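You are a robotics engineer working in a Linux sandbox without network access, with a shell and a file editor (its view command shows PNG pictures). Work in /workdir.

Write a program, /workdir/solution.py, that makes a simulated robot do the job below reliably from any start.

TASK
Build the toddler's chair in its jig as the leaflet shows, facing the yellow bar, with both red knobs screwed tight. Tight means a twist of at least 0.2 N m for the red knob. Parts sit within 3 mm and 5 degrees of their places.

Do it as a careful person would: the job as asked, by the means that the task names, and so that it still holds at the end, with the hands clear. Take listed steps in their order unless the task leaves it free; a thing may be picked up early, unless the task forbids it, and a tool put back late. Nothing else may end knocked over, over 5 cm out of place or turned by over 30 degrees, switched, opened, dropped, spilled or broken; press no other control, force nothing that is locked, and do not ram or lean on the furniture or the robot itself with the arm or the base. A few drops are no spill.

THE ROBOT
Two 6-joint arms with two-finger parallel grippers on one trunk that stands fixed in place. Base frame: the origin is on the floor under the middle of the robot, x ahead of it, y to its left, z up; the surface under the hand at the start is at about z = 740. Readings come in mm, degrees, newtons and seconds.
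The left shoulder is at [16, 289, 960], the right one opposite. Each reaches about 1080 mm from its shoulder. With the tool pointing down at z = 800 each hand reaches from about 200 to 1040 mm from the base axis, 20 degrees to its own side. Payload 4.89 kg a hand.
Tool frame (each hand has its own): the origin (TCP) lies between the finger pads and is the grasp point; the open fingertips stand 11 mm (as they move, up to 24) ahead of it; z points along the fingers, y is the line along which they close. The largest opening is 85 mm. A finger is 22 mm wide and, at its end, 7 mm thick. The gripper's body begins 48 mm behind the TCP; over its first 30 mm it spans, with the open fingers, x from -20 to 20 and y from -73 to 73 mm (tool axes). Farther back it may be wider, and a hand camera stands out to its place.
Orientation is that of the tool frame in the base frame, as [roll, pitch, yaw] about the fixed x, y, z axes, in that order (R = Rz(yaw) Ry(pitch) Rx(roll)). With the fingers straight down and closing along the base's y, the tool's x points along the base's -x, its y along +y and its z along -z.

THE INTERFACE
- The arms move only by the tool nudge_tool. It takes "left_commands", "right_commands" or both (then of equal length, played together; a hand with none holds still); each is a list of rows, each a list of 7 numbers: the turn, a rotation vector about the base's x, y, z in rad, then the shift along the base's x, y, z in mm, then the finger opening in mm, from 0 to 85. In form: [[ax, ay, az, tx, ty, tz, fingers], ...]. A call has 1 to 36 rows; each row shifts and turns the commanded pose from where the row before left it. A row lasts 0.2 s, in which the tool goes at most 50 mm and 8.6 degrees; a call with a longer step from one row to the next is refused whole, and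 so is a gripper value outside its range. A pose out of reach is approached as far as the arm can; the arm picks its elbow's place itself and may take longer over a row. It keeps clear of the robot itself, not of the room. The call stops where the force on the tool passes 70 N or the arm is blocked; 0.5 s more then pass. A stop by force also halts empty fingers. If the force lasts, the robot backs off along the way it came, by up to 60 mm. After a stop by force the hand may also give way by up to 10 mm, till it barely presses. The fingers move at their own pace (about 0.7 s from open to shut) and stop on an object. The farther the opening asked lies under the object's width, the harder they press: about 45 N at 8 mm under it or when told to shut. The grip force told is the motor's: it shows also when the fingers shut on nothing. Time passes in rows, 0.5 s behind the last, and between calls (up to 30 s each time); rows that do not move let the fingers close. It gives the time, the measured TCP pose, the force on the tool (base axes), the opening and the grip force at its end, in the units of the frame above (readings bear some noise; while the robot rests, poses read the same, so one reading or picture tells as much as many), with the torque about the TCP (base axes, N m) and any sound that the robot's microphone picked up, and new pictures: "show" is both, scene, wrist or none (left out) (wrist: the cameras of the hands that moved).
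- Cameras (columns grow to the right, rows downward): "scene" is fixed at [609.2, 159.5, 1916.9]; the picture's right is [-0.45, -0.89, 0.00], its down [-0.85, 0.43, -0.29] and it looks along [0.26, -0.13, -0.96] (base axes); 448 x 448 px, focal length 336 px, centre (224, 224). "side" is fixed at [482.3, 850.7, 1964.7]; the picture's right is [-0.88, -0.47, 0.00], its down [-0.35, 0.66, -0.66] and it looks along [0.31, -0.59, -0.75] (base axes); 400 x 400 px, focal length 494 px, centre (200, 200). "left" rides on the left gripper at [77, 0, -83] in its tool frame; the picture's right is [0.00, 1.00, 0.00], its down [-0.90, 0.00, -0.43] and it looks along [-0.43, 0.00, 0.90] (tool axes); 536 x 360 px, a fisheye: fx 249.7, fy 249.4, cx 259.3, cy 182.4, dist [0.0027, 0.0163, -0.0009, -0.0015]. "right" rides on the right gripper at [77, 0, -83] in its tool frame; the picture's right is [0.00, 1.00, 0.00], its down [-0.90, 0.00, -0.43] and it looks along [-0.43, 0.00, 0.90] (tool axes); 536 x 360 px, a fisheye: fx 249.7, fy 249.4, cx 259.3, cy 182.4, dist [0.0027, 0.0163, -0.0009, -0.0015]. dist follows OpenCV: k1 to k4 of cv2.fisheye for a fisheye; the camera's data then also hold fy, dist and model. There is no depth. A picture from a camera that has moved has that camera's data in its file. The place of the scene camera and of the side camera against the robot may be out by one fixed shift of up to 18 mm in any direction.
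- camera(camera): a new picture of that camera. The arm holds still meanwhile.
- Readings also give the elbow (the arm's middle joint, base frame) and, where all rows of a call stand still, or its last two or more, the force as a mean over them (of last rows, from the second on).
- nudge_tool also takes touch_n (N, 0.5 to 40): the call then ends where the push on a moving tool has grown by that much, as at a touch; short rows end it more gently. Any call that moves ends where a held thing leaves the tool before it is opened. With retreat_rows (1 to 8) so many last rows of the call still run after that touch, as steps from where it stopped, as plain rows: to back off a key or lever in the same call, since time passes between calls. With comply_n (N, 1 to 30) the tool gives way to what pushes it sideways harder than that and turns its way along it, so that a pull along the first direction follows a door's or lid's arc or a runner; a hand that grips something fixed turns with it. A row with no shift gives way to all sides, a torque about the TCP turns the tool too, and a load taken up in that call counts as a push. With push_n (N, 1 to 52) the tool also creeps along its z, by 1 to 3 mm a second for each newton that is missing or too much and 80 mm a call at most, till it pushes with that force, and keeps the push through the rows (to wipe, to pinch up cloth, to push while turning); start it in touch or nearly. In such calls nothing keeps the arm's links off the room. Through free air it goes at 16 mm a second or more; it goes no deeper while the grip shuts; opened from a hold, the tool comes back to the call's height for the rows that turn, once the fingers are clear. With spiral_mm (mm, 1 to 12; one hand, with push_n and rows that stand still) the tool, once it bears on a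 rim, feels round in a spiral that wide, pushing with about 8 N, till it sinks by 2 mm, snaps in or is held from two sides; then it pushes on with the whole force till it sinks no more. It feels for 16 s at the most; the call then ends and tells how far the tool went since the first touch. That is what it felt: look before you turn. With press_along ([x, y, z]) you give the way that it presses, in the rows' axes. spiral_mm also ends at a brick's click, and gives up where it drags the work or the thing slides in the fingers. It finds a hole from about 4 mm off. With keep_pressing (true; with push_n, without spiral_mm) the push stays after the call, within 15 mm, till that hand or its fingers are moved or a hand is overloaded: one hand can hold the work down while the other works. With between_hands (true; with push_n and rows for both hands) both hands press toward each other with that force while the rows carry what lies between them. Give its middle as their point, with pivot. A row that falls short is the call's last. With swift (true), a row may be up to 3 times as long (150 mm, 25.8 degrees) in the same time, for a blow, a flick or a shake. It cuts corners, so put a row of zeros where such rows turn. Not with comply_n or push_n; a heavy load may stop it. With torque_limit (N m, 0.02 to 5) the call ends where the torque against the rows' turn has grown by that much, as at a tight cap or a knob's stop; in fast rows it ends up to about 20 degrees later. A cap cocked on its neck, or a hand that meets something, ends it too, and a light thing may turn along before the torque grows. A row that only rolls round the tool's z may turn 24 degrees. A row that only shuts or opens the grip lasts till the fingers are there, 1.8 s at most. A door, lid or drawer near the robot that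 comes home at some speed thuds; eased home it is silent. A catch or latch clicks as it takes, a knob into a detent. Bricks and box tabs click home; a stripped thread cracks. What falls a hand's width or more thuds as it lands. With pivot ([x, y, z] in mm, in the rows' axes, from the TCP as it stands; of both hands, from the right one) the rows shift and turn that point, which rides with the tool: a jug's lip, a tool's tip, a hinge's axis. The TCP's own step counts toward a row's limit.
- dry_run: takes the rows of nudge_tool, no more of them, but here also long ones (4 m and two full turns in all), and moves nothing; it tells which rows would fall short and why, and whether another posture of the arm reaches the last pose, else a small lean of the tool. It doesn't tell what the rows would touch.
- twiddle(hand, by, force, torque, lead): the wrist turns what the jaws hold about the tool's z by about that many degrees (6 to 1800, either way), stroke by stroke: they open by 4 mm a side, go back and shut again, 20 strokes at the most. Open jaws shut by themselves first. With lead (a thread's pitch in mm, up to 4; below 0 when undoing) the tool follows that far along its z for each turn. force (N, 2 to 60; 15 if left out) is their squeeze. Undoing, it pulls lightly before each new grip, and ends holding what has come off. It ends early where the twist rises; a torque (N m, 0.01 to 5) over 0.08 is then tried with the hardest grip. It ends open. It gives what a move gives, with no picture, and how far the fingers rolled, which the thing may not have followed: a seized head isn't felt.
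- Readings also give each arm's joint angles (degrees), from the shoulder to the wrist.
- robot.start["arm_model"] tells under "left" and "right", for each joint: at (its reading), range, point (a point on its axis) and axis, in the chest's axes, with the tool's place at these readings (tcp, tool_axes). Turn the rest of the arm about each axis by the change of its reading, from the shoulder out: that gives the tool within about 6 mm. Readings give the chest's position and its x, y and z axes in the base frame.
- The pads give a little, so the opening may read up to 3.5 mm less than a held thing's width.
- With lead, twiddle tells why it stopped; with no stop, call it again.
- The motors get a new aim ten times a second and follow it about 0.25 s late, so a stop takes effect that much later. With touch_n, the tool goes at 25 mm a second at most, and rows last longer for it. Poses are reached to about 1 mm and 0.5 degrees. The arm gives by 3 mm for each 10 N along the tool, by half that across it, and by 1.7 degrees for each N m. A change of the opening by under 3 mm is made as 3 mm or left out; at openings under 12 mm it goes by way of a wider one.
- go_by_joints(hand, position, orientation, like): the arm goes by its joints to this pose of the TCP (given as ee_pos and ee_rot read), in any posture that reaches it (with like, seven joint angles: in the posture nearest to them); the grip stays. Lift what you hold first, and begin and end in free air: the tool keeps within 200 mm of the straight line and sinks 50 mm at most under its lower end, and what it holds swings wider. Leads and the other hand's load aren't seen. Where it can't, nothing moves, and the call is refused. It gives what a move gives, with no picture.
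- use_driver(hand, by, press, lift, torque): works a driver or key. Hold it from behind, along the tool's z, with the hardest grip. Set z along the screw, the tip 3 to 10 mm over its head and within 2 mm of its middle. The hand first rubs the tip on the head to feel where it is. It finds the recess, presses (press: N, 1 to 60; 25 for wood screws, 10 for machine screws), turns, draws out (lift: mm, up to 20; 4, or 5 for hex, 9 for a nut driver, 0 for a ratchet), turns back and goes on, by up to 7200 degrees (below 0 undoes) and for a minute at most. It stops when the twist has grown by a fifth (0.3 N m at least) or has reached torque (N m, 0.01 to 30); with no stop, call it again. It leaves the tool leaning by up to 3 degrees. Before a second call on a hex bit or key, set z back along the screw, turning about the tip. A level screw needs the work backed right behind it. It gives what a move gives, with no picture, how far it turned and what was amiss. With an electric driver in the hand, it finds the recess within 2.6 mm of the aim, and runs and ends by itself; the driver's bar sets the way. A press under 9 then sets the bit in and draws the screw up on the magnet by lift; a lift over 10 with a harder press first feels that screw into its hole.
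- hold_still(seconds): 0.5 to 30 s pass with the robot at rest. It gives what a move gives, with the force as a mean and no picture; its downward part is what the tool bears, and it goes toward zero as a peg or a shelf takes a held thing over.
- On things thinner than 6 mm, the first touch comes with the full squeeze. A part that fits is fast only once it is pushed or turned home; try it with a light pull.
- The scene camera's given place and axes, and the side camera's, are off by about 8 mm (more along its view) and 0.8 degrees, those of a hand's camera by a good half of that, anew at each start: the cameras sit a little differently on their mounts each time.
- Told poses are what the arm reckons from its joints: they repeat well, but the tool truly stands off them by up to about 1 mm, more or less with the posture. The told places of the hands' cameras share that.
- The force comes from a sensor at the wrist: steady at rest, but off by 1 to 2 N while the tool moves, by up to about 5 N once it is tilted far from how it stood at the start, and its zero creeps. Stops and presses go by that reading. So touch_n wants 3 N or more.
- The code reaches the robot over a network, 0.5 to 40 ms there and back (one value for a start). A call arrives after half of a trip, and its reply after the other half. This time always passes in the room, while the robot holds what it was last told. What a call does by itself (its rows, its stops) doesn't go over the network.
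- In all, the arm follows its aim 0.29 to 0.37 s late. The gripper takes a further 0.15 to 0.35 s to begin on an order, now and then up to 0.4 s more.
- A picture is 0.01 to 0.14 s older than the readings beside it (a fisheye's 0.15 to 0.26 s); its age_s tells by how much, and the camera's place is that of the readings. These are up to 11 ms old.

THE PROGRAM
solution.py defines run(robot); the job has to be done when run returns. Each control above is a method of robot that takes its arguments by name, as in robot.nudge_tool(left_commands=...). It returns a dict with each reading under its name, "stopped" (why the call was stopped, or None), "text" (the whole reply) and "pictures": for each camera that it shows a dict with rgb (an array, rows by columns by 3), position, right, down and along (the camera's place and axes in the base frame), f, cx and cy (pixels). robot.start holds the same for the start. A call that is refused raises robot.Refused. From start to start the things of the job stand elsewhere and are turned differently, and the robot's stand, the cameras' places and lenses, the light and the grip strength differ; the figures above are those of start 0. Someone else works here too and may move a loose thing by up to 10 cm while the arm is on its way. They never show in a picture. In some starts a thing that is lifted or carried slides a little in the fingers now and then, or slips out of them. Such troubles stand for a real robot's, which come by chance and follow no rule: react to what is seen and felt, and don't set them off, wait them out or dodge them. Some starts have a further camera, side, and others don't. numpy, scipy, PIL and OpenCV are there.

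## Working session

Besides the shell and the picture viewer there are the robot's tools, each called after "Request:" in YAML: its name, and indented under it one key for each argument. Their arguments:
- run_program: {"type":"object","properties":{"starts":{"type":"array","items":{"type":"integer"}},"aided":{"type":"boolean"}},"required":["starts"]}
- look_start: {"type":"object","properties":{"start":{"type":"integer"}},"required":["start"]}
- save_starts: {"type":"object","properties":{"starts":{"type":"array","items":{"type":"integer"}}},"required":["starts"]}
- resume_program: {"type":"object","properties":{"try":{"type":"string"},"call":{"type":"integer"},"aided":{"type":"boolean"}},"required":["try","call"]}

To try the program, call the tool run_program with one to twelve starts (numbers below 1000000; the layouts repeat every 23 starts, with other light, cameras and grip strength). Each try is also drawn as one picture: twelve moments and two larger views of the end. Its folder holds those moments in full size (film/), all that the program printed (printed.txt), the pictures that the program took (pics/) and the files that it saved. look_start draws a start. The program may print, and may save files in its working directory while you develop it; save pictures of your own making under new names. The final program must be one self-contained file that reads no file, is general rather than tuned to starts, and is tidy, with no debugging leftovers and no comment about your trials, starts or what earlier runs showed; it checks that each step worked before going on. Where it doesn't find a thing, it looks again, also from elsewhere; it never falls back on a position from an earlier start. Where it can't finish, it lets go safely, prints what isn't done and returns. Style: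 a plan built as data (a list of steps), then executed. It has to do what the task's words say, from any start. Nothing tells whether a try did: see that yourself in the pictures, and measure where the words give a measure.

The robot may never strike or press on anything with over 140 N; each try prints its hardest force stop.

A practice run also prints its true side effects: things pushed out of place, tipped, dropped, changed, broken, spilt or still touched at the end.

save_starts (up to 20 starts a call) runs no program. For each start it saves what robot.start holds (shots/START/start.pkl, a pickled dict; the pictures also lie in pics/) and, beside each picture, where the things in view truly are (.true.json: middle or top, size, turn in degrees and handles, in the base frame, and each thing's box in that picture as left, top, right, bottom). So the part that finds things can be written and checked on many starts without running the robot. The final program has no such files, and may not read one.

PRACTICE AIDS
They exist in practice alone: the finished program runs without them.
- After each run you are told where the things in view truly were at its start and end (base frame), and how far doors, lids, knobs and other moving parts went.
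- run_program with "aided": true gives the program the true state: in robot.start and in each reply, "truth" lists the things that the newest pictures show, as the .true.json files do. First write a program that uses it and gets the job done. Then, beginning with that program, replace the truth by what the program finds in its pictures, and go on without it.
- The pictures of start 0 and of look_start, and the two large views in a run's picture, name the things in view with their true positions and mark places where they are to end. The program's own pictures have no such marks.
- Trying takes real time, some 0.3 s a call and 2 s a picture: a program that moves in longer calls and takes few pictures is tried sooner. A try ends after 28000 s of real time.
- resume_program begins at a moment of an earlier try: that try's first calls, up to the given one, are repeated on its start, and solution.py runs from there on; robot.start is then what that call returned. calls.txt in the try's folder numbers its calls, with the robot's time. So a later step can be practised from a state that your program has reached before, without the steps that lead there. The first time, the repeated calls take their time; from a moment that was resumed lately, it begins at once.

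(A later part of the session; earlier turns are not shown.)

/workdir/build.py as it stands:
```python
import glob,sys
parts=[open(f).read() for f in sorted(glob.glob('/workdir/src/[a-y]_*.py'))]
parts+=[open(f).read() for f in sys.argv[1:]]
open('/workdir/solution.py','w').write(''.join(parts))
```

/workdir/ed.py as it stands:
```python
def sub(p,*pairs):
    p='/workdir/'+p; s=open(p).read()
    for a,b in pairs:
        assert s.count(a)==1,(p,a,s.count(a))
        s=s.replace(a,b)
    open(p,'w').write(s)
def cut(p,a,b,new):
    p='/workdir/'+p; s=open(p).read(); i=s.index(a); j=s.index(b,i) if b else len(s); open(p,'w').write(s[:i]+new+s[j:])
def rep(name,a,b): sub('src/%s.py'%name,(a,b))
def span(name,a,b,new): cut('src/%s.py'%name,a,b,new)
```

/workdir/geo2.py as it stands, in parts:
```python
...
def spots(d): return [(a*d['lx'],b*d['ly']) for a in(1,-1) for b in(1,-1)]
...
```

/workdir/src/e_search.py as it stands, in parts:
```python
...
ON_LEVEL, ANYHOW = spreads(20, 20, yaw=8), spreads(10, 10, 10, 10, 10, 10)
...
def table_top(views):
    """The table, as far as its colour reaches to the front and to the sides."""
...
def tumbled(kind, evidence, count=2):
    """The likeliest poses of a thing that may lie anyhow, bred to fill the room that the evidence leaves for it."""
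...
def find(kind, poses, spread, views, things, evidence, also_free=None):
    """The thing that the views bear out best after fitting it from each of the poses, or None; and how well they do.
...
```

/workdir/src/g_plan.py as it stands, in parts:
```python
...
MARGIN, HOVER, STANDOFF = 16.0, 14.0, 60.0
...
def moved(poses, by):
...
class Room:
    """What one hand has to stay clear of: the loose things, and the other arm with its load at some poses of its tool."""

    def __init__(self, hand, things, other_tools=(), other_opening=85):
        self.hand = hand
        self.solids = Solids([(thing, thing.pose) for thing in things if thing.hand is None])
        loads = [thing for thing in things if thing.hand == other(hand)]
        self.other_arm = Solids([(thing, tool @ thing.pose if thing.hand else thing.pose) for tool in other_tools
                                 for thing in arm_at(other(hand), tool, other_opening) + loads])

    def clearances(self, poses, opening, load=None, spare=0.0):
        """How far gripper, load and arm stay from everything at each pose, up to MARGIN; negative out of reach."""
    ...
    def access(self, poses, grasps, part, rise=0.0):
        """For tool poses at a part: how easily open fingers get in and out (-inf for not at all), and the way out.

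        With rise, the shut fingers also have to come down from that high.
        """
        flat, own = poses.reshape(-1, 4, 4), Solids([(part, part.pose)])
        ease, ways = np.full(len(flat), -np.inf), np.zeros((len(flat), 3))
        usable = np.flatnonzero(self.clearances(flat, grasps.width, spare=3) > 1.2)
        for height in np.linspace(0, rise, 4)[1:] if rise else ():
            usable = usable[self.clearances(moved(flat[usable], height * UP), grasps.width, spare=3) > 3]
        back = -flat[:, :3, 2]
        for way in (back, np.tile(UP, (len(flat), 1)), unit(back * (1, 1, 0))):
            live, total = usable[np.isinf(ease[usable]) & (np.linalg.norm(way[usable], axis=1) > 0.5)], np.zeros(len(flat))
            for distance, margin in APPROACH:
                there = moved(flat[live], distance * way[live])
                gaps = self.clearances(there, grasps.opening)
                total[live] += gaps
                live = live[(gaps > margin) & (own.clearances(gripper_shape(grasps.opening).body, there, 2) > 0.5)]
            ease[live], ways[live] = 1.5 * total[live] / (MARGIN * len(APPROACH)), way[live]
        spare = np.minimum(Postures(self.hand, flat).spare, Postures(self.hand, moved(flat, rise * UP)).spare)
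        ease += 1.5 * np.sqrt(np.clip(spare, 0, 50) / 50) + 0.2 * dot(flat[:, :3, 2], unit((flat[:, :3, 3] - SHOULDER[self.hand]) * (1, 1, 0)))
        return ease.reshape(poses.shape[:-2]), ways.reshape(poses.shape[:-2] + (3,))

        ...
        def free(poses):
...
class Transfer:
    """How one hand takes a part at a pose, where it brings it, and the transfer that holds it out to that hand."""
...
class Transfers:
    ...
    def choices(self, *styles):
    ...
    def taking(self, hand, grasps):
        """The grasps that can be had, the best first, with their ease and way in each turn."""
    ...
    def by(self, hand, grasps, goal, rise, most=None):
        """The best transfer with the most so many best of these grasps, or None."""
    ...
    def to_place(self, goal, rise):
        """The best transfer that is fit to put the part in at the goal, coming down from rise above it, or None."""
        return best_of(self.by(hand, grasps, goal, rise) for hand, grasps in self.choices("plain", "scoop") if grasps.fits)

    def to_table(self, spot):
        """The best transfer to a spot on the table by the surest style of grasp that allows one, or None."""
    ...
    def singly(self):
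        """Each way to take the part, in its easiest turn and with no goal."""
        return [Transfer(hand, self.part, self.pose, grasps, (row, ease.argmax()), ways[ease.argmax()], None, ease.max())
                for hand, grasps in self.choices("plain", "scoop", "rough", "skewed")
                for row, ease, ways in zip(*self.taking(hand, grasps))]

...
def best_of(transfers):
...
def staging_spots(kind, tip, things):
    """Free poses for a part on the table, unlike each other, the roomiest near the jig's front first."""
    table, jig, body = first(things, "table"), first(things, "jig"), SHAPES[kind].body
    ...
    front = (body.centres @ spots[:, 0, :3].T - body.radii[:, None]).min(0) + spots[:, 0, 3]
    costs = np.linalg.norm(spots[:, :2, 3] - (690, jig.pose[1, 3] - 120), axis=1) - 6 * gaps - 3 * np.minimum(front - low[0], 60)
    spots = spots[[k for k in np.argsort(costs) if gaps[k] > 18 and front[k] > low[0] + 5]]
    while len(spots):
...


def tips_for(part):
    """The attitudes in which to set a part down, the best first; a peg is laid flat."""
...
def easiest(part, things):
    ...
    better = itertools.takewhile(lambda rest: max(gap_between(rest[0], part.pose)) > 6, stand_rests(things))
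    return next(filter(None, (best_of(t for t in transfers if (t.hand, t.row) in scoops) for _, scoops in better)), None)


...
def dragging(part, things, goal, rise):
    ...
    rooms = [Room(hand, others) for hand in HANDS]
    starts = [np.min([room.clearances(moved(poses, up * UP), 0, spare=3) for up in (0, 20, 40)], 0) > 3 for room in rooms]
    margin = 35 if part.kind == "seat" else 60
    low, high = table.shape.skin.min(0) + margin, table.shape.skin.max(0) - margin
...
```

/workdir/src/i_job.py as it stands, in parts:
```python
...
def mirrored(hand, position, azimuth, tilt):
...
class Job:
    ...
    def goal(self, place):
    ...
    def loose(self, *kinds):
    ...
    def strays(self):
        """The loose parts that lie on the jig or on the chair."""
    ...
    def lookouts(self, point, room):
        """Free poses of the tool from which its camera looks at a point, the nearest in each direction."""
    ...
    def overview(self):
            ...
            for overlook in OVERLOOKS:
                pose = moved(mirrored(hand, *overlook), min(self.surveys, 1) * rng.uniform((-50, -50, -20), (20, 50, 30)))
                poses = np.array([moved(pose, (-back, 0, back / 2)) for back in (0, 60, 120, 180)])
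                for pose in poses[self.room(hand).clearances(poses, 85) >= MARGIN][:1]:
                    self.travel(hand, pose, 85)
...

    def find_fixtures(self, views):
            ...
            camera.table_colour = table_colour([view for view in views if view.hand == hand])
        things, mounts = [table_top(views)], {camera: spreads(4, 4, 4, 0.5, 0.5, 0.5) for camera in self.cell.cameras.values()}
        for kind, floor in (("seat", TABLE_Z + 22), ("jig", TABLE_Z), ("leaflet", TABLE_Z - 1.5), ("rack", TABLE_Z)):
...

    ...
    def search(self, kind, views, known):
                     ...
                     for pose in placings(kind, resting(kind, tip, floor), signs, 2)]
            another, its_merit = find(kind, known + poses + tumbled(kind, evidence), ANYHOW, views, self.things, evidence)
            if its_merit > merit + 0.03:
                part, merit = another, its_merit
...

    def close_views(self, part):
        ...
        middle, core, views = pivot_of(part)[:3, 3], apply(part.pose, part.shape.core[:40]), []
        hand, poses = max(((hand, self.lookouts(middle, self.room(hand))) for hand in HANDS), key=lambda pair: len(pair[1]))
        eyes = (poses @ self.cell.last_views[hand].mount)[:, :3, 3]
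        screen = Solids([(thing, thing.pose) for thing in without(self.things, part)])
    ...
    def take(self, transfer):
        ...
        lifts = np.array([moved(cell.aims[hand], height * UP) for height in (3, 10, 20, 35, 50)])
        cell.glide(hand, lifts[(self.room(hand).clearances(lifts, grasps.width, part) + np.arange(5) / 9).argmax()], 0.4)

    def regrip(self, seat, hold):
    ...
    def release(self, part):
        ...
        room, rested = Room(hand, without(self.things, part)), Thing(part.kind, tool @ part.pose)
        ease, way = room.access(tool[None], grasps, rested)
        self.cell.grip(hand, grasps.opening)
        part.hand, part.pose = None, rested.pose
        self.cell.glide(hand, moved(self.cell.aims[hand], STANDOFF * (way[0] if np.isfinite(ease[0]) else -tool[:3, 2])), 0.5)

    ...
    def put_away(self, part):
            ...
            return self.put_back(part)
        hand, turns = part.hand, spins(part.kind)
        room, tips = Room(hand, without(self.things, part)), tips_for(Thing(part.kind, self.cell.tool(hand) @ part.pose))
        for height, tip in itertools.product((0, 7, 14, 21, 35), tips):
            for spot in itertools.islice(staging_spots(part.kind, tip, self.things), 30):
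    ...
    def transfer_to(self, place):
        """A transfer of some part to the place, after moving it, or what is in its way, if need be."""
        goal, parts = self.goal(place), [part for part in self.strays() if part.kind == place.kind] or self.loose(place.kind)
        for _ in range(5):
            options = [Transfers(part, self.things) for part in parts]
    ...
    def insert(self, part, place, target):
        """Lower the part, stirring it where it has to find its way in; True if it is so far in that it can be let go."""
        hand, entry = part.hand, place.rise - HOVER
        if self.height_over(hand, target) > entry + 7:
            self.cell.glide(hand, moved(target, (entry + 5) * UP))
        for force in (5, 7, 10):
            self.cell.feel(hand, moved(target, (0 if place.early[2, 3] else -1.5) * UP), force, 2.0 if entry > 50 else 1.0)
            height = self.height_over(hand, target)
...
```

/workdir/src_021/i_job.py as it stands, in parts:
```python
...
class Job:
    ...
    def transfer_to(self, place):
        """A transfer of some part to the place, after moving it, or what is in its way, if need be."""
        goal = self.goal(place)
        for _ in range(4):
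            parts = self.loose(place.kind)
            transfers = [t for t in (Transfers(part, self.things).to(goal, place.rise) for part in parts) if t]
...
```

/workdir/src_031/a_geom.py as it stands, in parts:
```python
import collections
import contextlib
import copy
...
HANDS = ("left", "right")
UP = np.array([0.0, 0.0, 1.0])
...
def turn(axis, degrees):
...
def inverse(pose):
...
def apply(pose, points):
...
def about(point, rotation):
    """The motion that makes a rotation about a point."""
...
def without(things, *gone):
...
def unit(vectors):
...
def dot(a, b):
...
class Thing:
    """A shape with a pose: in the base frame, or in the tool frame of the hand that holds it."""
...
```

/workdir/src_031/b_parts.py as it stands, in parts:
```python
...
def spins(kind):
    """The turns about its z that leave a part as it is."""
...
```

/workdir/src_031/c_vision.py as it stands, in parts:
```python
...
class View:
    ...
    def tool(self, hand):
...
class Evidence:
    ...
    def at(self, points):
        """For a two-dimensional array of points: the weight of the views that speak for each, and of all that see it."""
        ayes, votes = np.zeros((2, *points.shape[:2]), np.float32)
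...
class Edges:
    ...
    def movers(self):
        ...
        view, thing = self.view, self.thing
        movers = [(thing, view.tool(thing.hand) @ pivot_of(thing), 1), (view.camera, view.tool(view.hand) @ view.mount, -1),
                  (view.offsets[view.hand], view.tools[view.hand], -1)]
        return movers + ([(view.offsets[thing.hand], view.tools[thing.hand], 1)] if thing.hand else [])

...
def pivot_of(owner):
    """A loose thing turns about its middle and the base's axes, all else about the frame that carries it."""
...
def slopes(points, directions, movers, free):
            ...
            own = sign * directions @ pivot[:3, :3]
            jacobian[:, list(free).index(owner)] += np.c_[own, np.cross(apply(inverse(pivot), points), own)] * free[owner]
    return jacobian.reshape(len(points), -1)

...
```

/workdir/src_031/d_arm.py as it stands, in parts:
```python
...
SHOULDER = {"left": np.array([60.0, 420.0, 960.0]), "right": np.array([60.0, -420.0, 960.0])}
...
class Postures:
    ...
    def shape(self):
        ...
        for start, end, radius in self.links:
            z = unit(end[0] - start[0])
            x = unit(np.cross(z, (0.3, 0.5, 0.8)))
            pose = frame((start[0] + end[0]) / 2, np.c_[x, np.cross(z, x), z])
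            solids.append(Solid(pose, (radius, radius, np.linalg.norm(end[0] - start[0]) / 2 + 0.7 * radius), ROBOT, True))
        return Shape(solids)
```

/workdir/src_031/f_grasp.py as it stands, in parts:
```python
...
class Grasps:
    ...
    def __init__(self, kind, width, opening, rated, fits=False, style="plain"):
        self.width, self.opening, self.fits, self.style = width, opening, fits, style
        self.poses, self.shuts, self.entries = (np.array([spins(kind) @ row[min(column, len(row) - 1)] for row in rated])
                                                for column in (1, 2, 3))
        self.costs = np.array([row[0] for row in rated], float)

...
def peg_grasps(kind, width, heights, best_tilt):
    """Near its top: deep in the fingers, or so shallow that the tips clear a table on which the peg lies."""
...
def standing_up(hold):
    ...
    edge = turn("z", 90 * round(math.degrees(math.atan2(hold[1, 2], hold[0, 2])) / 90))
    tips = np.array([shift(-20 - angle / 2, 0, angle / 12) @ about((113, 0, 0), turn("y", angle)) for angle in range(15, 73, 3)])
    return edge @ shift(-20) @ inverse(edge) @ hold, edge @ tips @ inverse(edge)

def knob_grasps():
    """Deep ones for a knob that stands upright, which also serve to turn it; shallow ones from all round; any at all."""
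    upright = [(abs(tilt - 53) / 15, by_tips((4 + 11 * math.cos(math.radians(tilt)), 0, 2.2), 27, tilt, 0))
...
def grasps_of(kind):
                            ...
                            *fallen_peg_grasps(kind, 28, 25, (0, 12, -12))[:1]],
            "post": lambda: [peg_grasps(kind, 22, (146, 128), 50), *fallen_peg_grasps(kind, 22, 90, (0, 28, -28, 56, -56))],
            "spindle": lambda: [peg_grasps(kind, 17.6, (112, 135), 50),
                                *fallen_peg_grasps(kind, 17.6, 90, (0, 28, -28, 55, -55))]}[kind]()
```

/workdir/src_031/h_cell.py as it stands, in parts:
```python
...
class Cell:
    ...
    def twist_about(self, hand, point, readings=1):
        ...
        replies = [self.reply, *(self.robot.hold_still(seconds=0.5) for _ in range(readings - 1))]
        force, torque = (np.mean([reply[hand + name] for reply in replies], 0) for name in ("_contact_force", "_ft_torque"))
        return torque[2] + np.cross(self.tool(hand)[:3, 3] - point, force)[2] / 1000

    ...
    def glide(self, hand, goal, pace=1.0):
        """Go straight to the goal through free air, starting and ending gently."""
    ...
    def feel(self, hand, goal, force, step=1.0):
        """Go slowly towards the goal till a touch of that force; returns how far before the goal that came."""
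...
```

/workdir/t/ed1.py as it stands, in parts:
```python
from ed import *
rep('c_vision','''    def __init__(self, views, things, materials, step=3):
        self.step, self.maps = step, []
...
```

```bash
cd /workdir && cat > /tmp/e1.py <<'EOF'
from ed import *
rep('a_geom','import collections\n','''"""Builds the toddler's chair in its jig.

The hands' cameras find the parts by fitting their known shapes to the pictures. One hand carries each part to its
place while the other watches it go in. The plan at the end of this file lists the steps.
"""
import collections
''')
rep('c_vision','"""For a two-dimensional array of points: the weight of the views that speak for each, and of all that see it."""','"""For a table of points: the weight of the views that speak for each, and of all that see it."""')
rep('c_vision','''        movers = [(thing, view.tool(thing.hand) @ pivot_of(thing), 1), (view.camera, view.tool(view.hand) @ view.mount, -1),
''','''        movers = [(thing, view.tool(thing.hand) @ pivot_of(thing), 1),
                  (view.camera, view.tool(view.hand) @ view.mount, -1),
''')
rep('c_vision','''            jacobian[:, list(free).index(owner)] += np.c_[own, np.cross(apply(inverse(pivot), points), own)] * free[owner]
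''','''            turning = np.cross(apply(inverse(pivot), points), own)
            jacobian[:, list(free).index(owner)] += np.c_[own, turning] * free[owner]
''')
rep('d_arm','''            z = unit(end[0] - start[0])
''','''            z, length = unit(end[0] - start[0]), np.linalg.norm(end[0] - start[0])
''')
rep('d_arm','(radius, radius, np.linalg.norm(end[0] - start[0]) / 2 + 0.7 * radius)','(radius, radius, length / 2 + 0.7 * radius)')
rep('f_grasp','''        self.poses, self.shuts, self.entries = (np.array([spins(kind) @ row[min(column, len(row) - 1)] for row in rated])
                                                for column in (1, 2, 3))
''','''        self.poses, self.shuts, self.entries = (
            np.array([spins(kind) @ row[min(column, len(row) - 1)] for row in rated]) for column in (1, 2, 3))
''')
rep('f_grasp','about((113, 0, 0), turn("y", angle)) for angle in range(15, 73, 3)])','about((113, 0, 0), turn("y", angle))\n                     for angle in range(15, 73, 3)])')
rep('f_grasp','"""Deep ones for a knob that stands upright, which also serve to turn it; shallow ones from all round; any at all."""','"""Deep ones for an upright knob, which also serve to turn it; shallow ones from all round; any at all."""')
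rep('f_grasp','[peg_grasps(kind, 22, (146, 128), 50), *fallen','[peg_grasps(kind, 22, (146, 128), 50),\n                             *fallen')
rep('g_plan','"""What one hand has to stay clear of: the loose things, and the other arm with its load at some poses of its tool."""','"""What one hand has to stay clear of: the things, and the other arm with its load at some poses of its tool."""')
rep('g_plan','''            live, total = usable[np.isinf(ease[usable]) & (np.linalg.norm(way[usable], axis=1) > 0.5)], np.zeros(len(flat))
''','''            live = usable[np.isinf(ease[usable]) & (np.linalg.norm(way[usable], axis=1) > 0.5)]
            total = np.zeros(len(flat))
''')
rep('g_plan','''        ease += 1.5 * np.sqrt(np.clip(spare, 0, 50) / 50) + 0.2 * dot(flat[:, :3, 2], unit((flat[:, :3, 3] - SHOULDER[self.hand]) * (1, 1, 0)))
''','''        outward = unit((flat[:, :3, 3] - SHOULDER[self.hand]) * (1, 1, 0))
        ease += 1.5 * np.sqrt(np.clip(spare, 0, 50) / 50) + 0.2 * dot(flat[:, :3, 2], outward)
''')
rep('g_plan','''        return best_of(self.by(hand, grasps, goal, rise) for hand, grasps in self.choices("plain", "scoop") if grasps.fits)
''','''        return best_of(self.by(hand, grasps, goal, rise)
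                       for hand, grasps in self.choices("plain", "scoop") if grasps.fits)
''')
rep('g_plan','''        return [Transfer(hand, self.part, self.pose, grasps, (row, ease.argmax()), ways[ease.argmax()], None, ease.max())
''','''        return [Transfer(hand, self.part, self.pose, grasps, (row, k), ways[k], None, ease[k])
''')
rep('g_plan','in zip(*self.taking(hand, grasps))]','in zip(*self.taking(hand, grasps)) for k in [ease.argmax()]]')
rep('g_plan','''    costs = np.linalg.norm(spots[:, :2, 3] - (690, jig.pose[1, 3] - 120), axis=1) - 6 * gaps - 3 * np.minimum(front - low[0], 60)
''','''    away = np.linalg.norm(spots[:, :2, 3] - (690, jig.pose[1, 3] - 120), axis=1)
    costs = away - 6 * gaps - 3 * np.minimum(front - low[0], 60)
''')
rep('g_plan','''    return next(filter(None, (best_of(t for t in transfers if (t.hand, t.row) in scoops) for _, scoops in better)), None)
''','''    fitting = (best_of(t for t in transfers if (t.hand, t.row) in scoops) for _, scoops in better)
    return next(filter(None, fitting), None)
''')
rep('g_plan','for up in (0, 20, 40)], 0) > 3 for room in rooms]','for up in (0, 20, 40)], 0) > 3\n              for room in rooms]')
rep('h_cell','for reply in replies], 0) for name in','for reply in replies], 0)\n                         for name in')
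rep('i_job','''                pose = moved(mirrored(hand, *overlook), min(self.surveys, 1) * rng.uniform((-50, -50, -20), (20, 50, 30)))
                poses = np.array([moved(pose, (-back, 0, back / 2)) for back in (0, 60, 120, 180)])
''','''                aside = min(self.surveys, 1) * rng.uniform((-50, -50, -20), (20, 50, 30))
                pose = moved(mirrored(hand, *overlook), aside)
                poses = np.array([moved(pose, (-back, 0, back / 2)) for back in (0, 60, 120, 180)])
''')
rep('i_job','''        things, mounts = [table_top(views)], {camera:''','''        things = [table_top(views)]
        mounts = {camera:''')
rep('i_job','''            another, its_merit = find(kind, known + poses + tumbled(kind, evidence), ANYHOW, views, self.things, evidence)
''','''            poses = known + poses + tumbled(kind, evidence)
            another, its_merit = find(kind, poses, ANYHOW, views, self.things, evidence)
''')
rep('i_job','''        hand, poses = max(((hand, self.lookouts(middle, self.room(hand))) for hand in HANDS), key=lambda pair: len(pair[1]))
''','''        lookouts = {hand: self.lookouts(middle, self.room(hand)) for hand in HANDS}
        hand, poses = max(lookouts.items(), key=lambda pair: len(pair[1]))
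''')
rep('i_job','''        cell.glide(hand, lifts[(self.room(hand).clearances(lifts, grasps.width, part) + np.arange(5) / 9).argmax()], 0.4)
''','''        worth = self.room(hand).clearances(lifts, grasps.width, part) + np.arange(len(lifts)) / 9
        cell.glide(hand, lifts[worth.argmax()], 0.4)
''')
rep('i_job','''        ease, way = room.access(tool[None], grasps, rested)
''','''        (ease,), (way,) = room.access(tool[None], grasps, rested)
''')
rep('i_job','STANDOFF * (way[0] if np.isfinite(ease[0]) else -tool[:3, 2])), 0.5)','STANDOFF * (way if np.isfinite(ease) else -tool[:3, 2])), 0.5)')
rep('i_job','''        hand, turns = part.hand, spins(part.kind)
        room, tips = Room(hand, without(self.things, part)), tips_for(Thing(part.kind, self.cell.tool(hand) @ part.pose))
''','''        room, turns = Room(part.hand, without(self.things, part)), spins(part.kind)
        tips = tips_for(Thing(part.kind, self.cell.tool(part.hand) @ part.pose))
''')
rep('i_job','''        goal, parts = self.goal(place), [part for part in self.strays() if part.kind == place.kind] or self.loose(place.kind)
''','''        goal = self.goal(place)
        parts = [part for part in self.strays() if part.kind == place.kind] or self.loose(place.kind)
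''')
rep('i_job','"""Lower the part, stirring it where it has to find its way in; True if it is so far in that it can be let go."""','"""Lower the part, stirring it where it has to find its way; True if it is so far in that it can be let go."""')
rep('i_job','''        hand, entry = part.hand, place.rise - HOVER
''','''        hand, entry = part.hand, place.rise - HOVER
        bottom = moved(target, (0 if place.early[2, 3] else -1.5) * UP)
''')
rep('i_job','self.cell.feel(hand, moved(target, (0 if place.early[2, 3] else -1.5) * UP), force,','self.cell.feel(hand, bottom, force,')
EOF
PYTHONPATH=/workdir python /tmp/e1.py; python build.py; python lint.py 120 | grep -v "unused local"; export PYTHONPATH=$PYTHONPATH:/workdir/t; timeout 500 ./py t/p5.py 0 5 14 | cut -c1-250
```

```text
0 [cross(1027,189,-75)>l(626,14,-90)] l r r r si:l5.3(-24) si:r5.5(-24) cr:l6.3(0) se:l5.9(-93) r r r r r ra:l2.5(-64) r r 75s
5 [rail(919,180,171)>l(626,85,90)] l l r r si:l5.4(24) si:r5.2(24) cr:l5.4(6) se:l6.1(-93) r r r l r ra:l3.8(19) r r 68s
14 [DRAG side(1021,-192,92) ('r', array([  5., -30.,   0.]))] [side(1026,-221,92)>r~(706,-300,59)] [cross(1039,-21,-158)>r(626,-55,-90)] [rail(975,259,-88)>l(606,-335,-90)] r r r r si:r5.4(24) si:r5.3(-24) cr:r6.3(0) se:l5.8(-93) r r r r r ra:r3.7(19
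```

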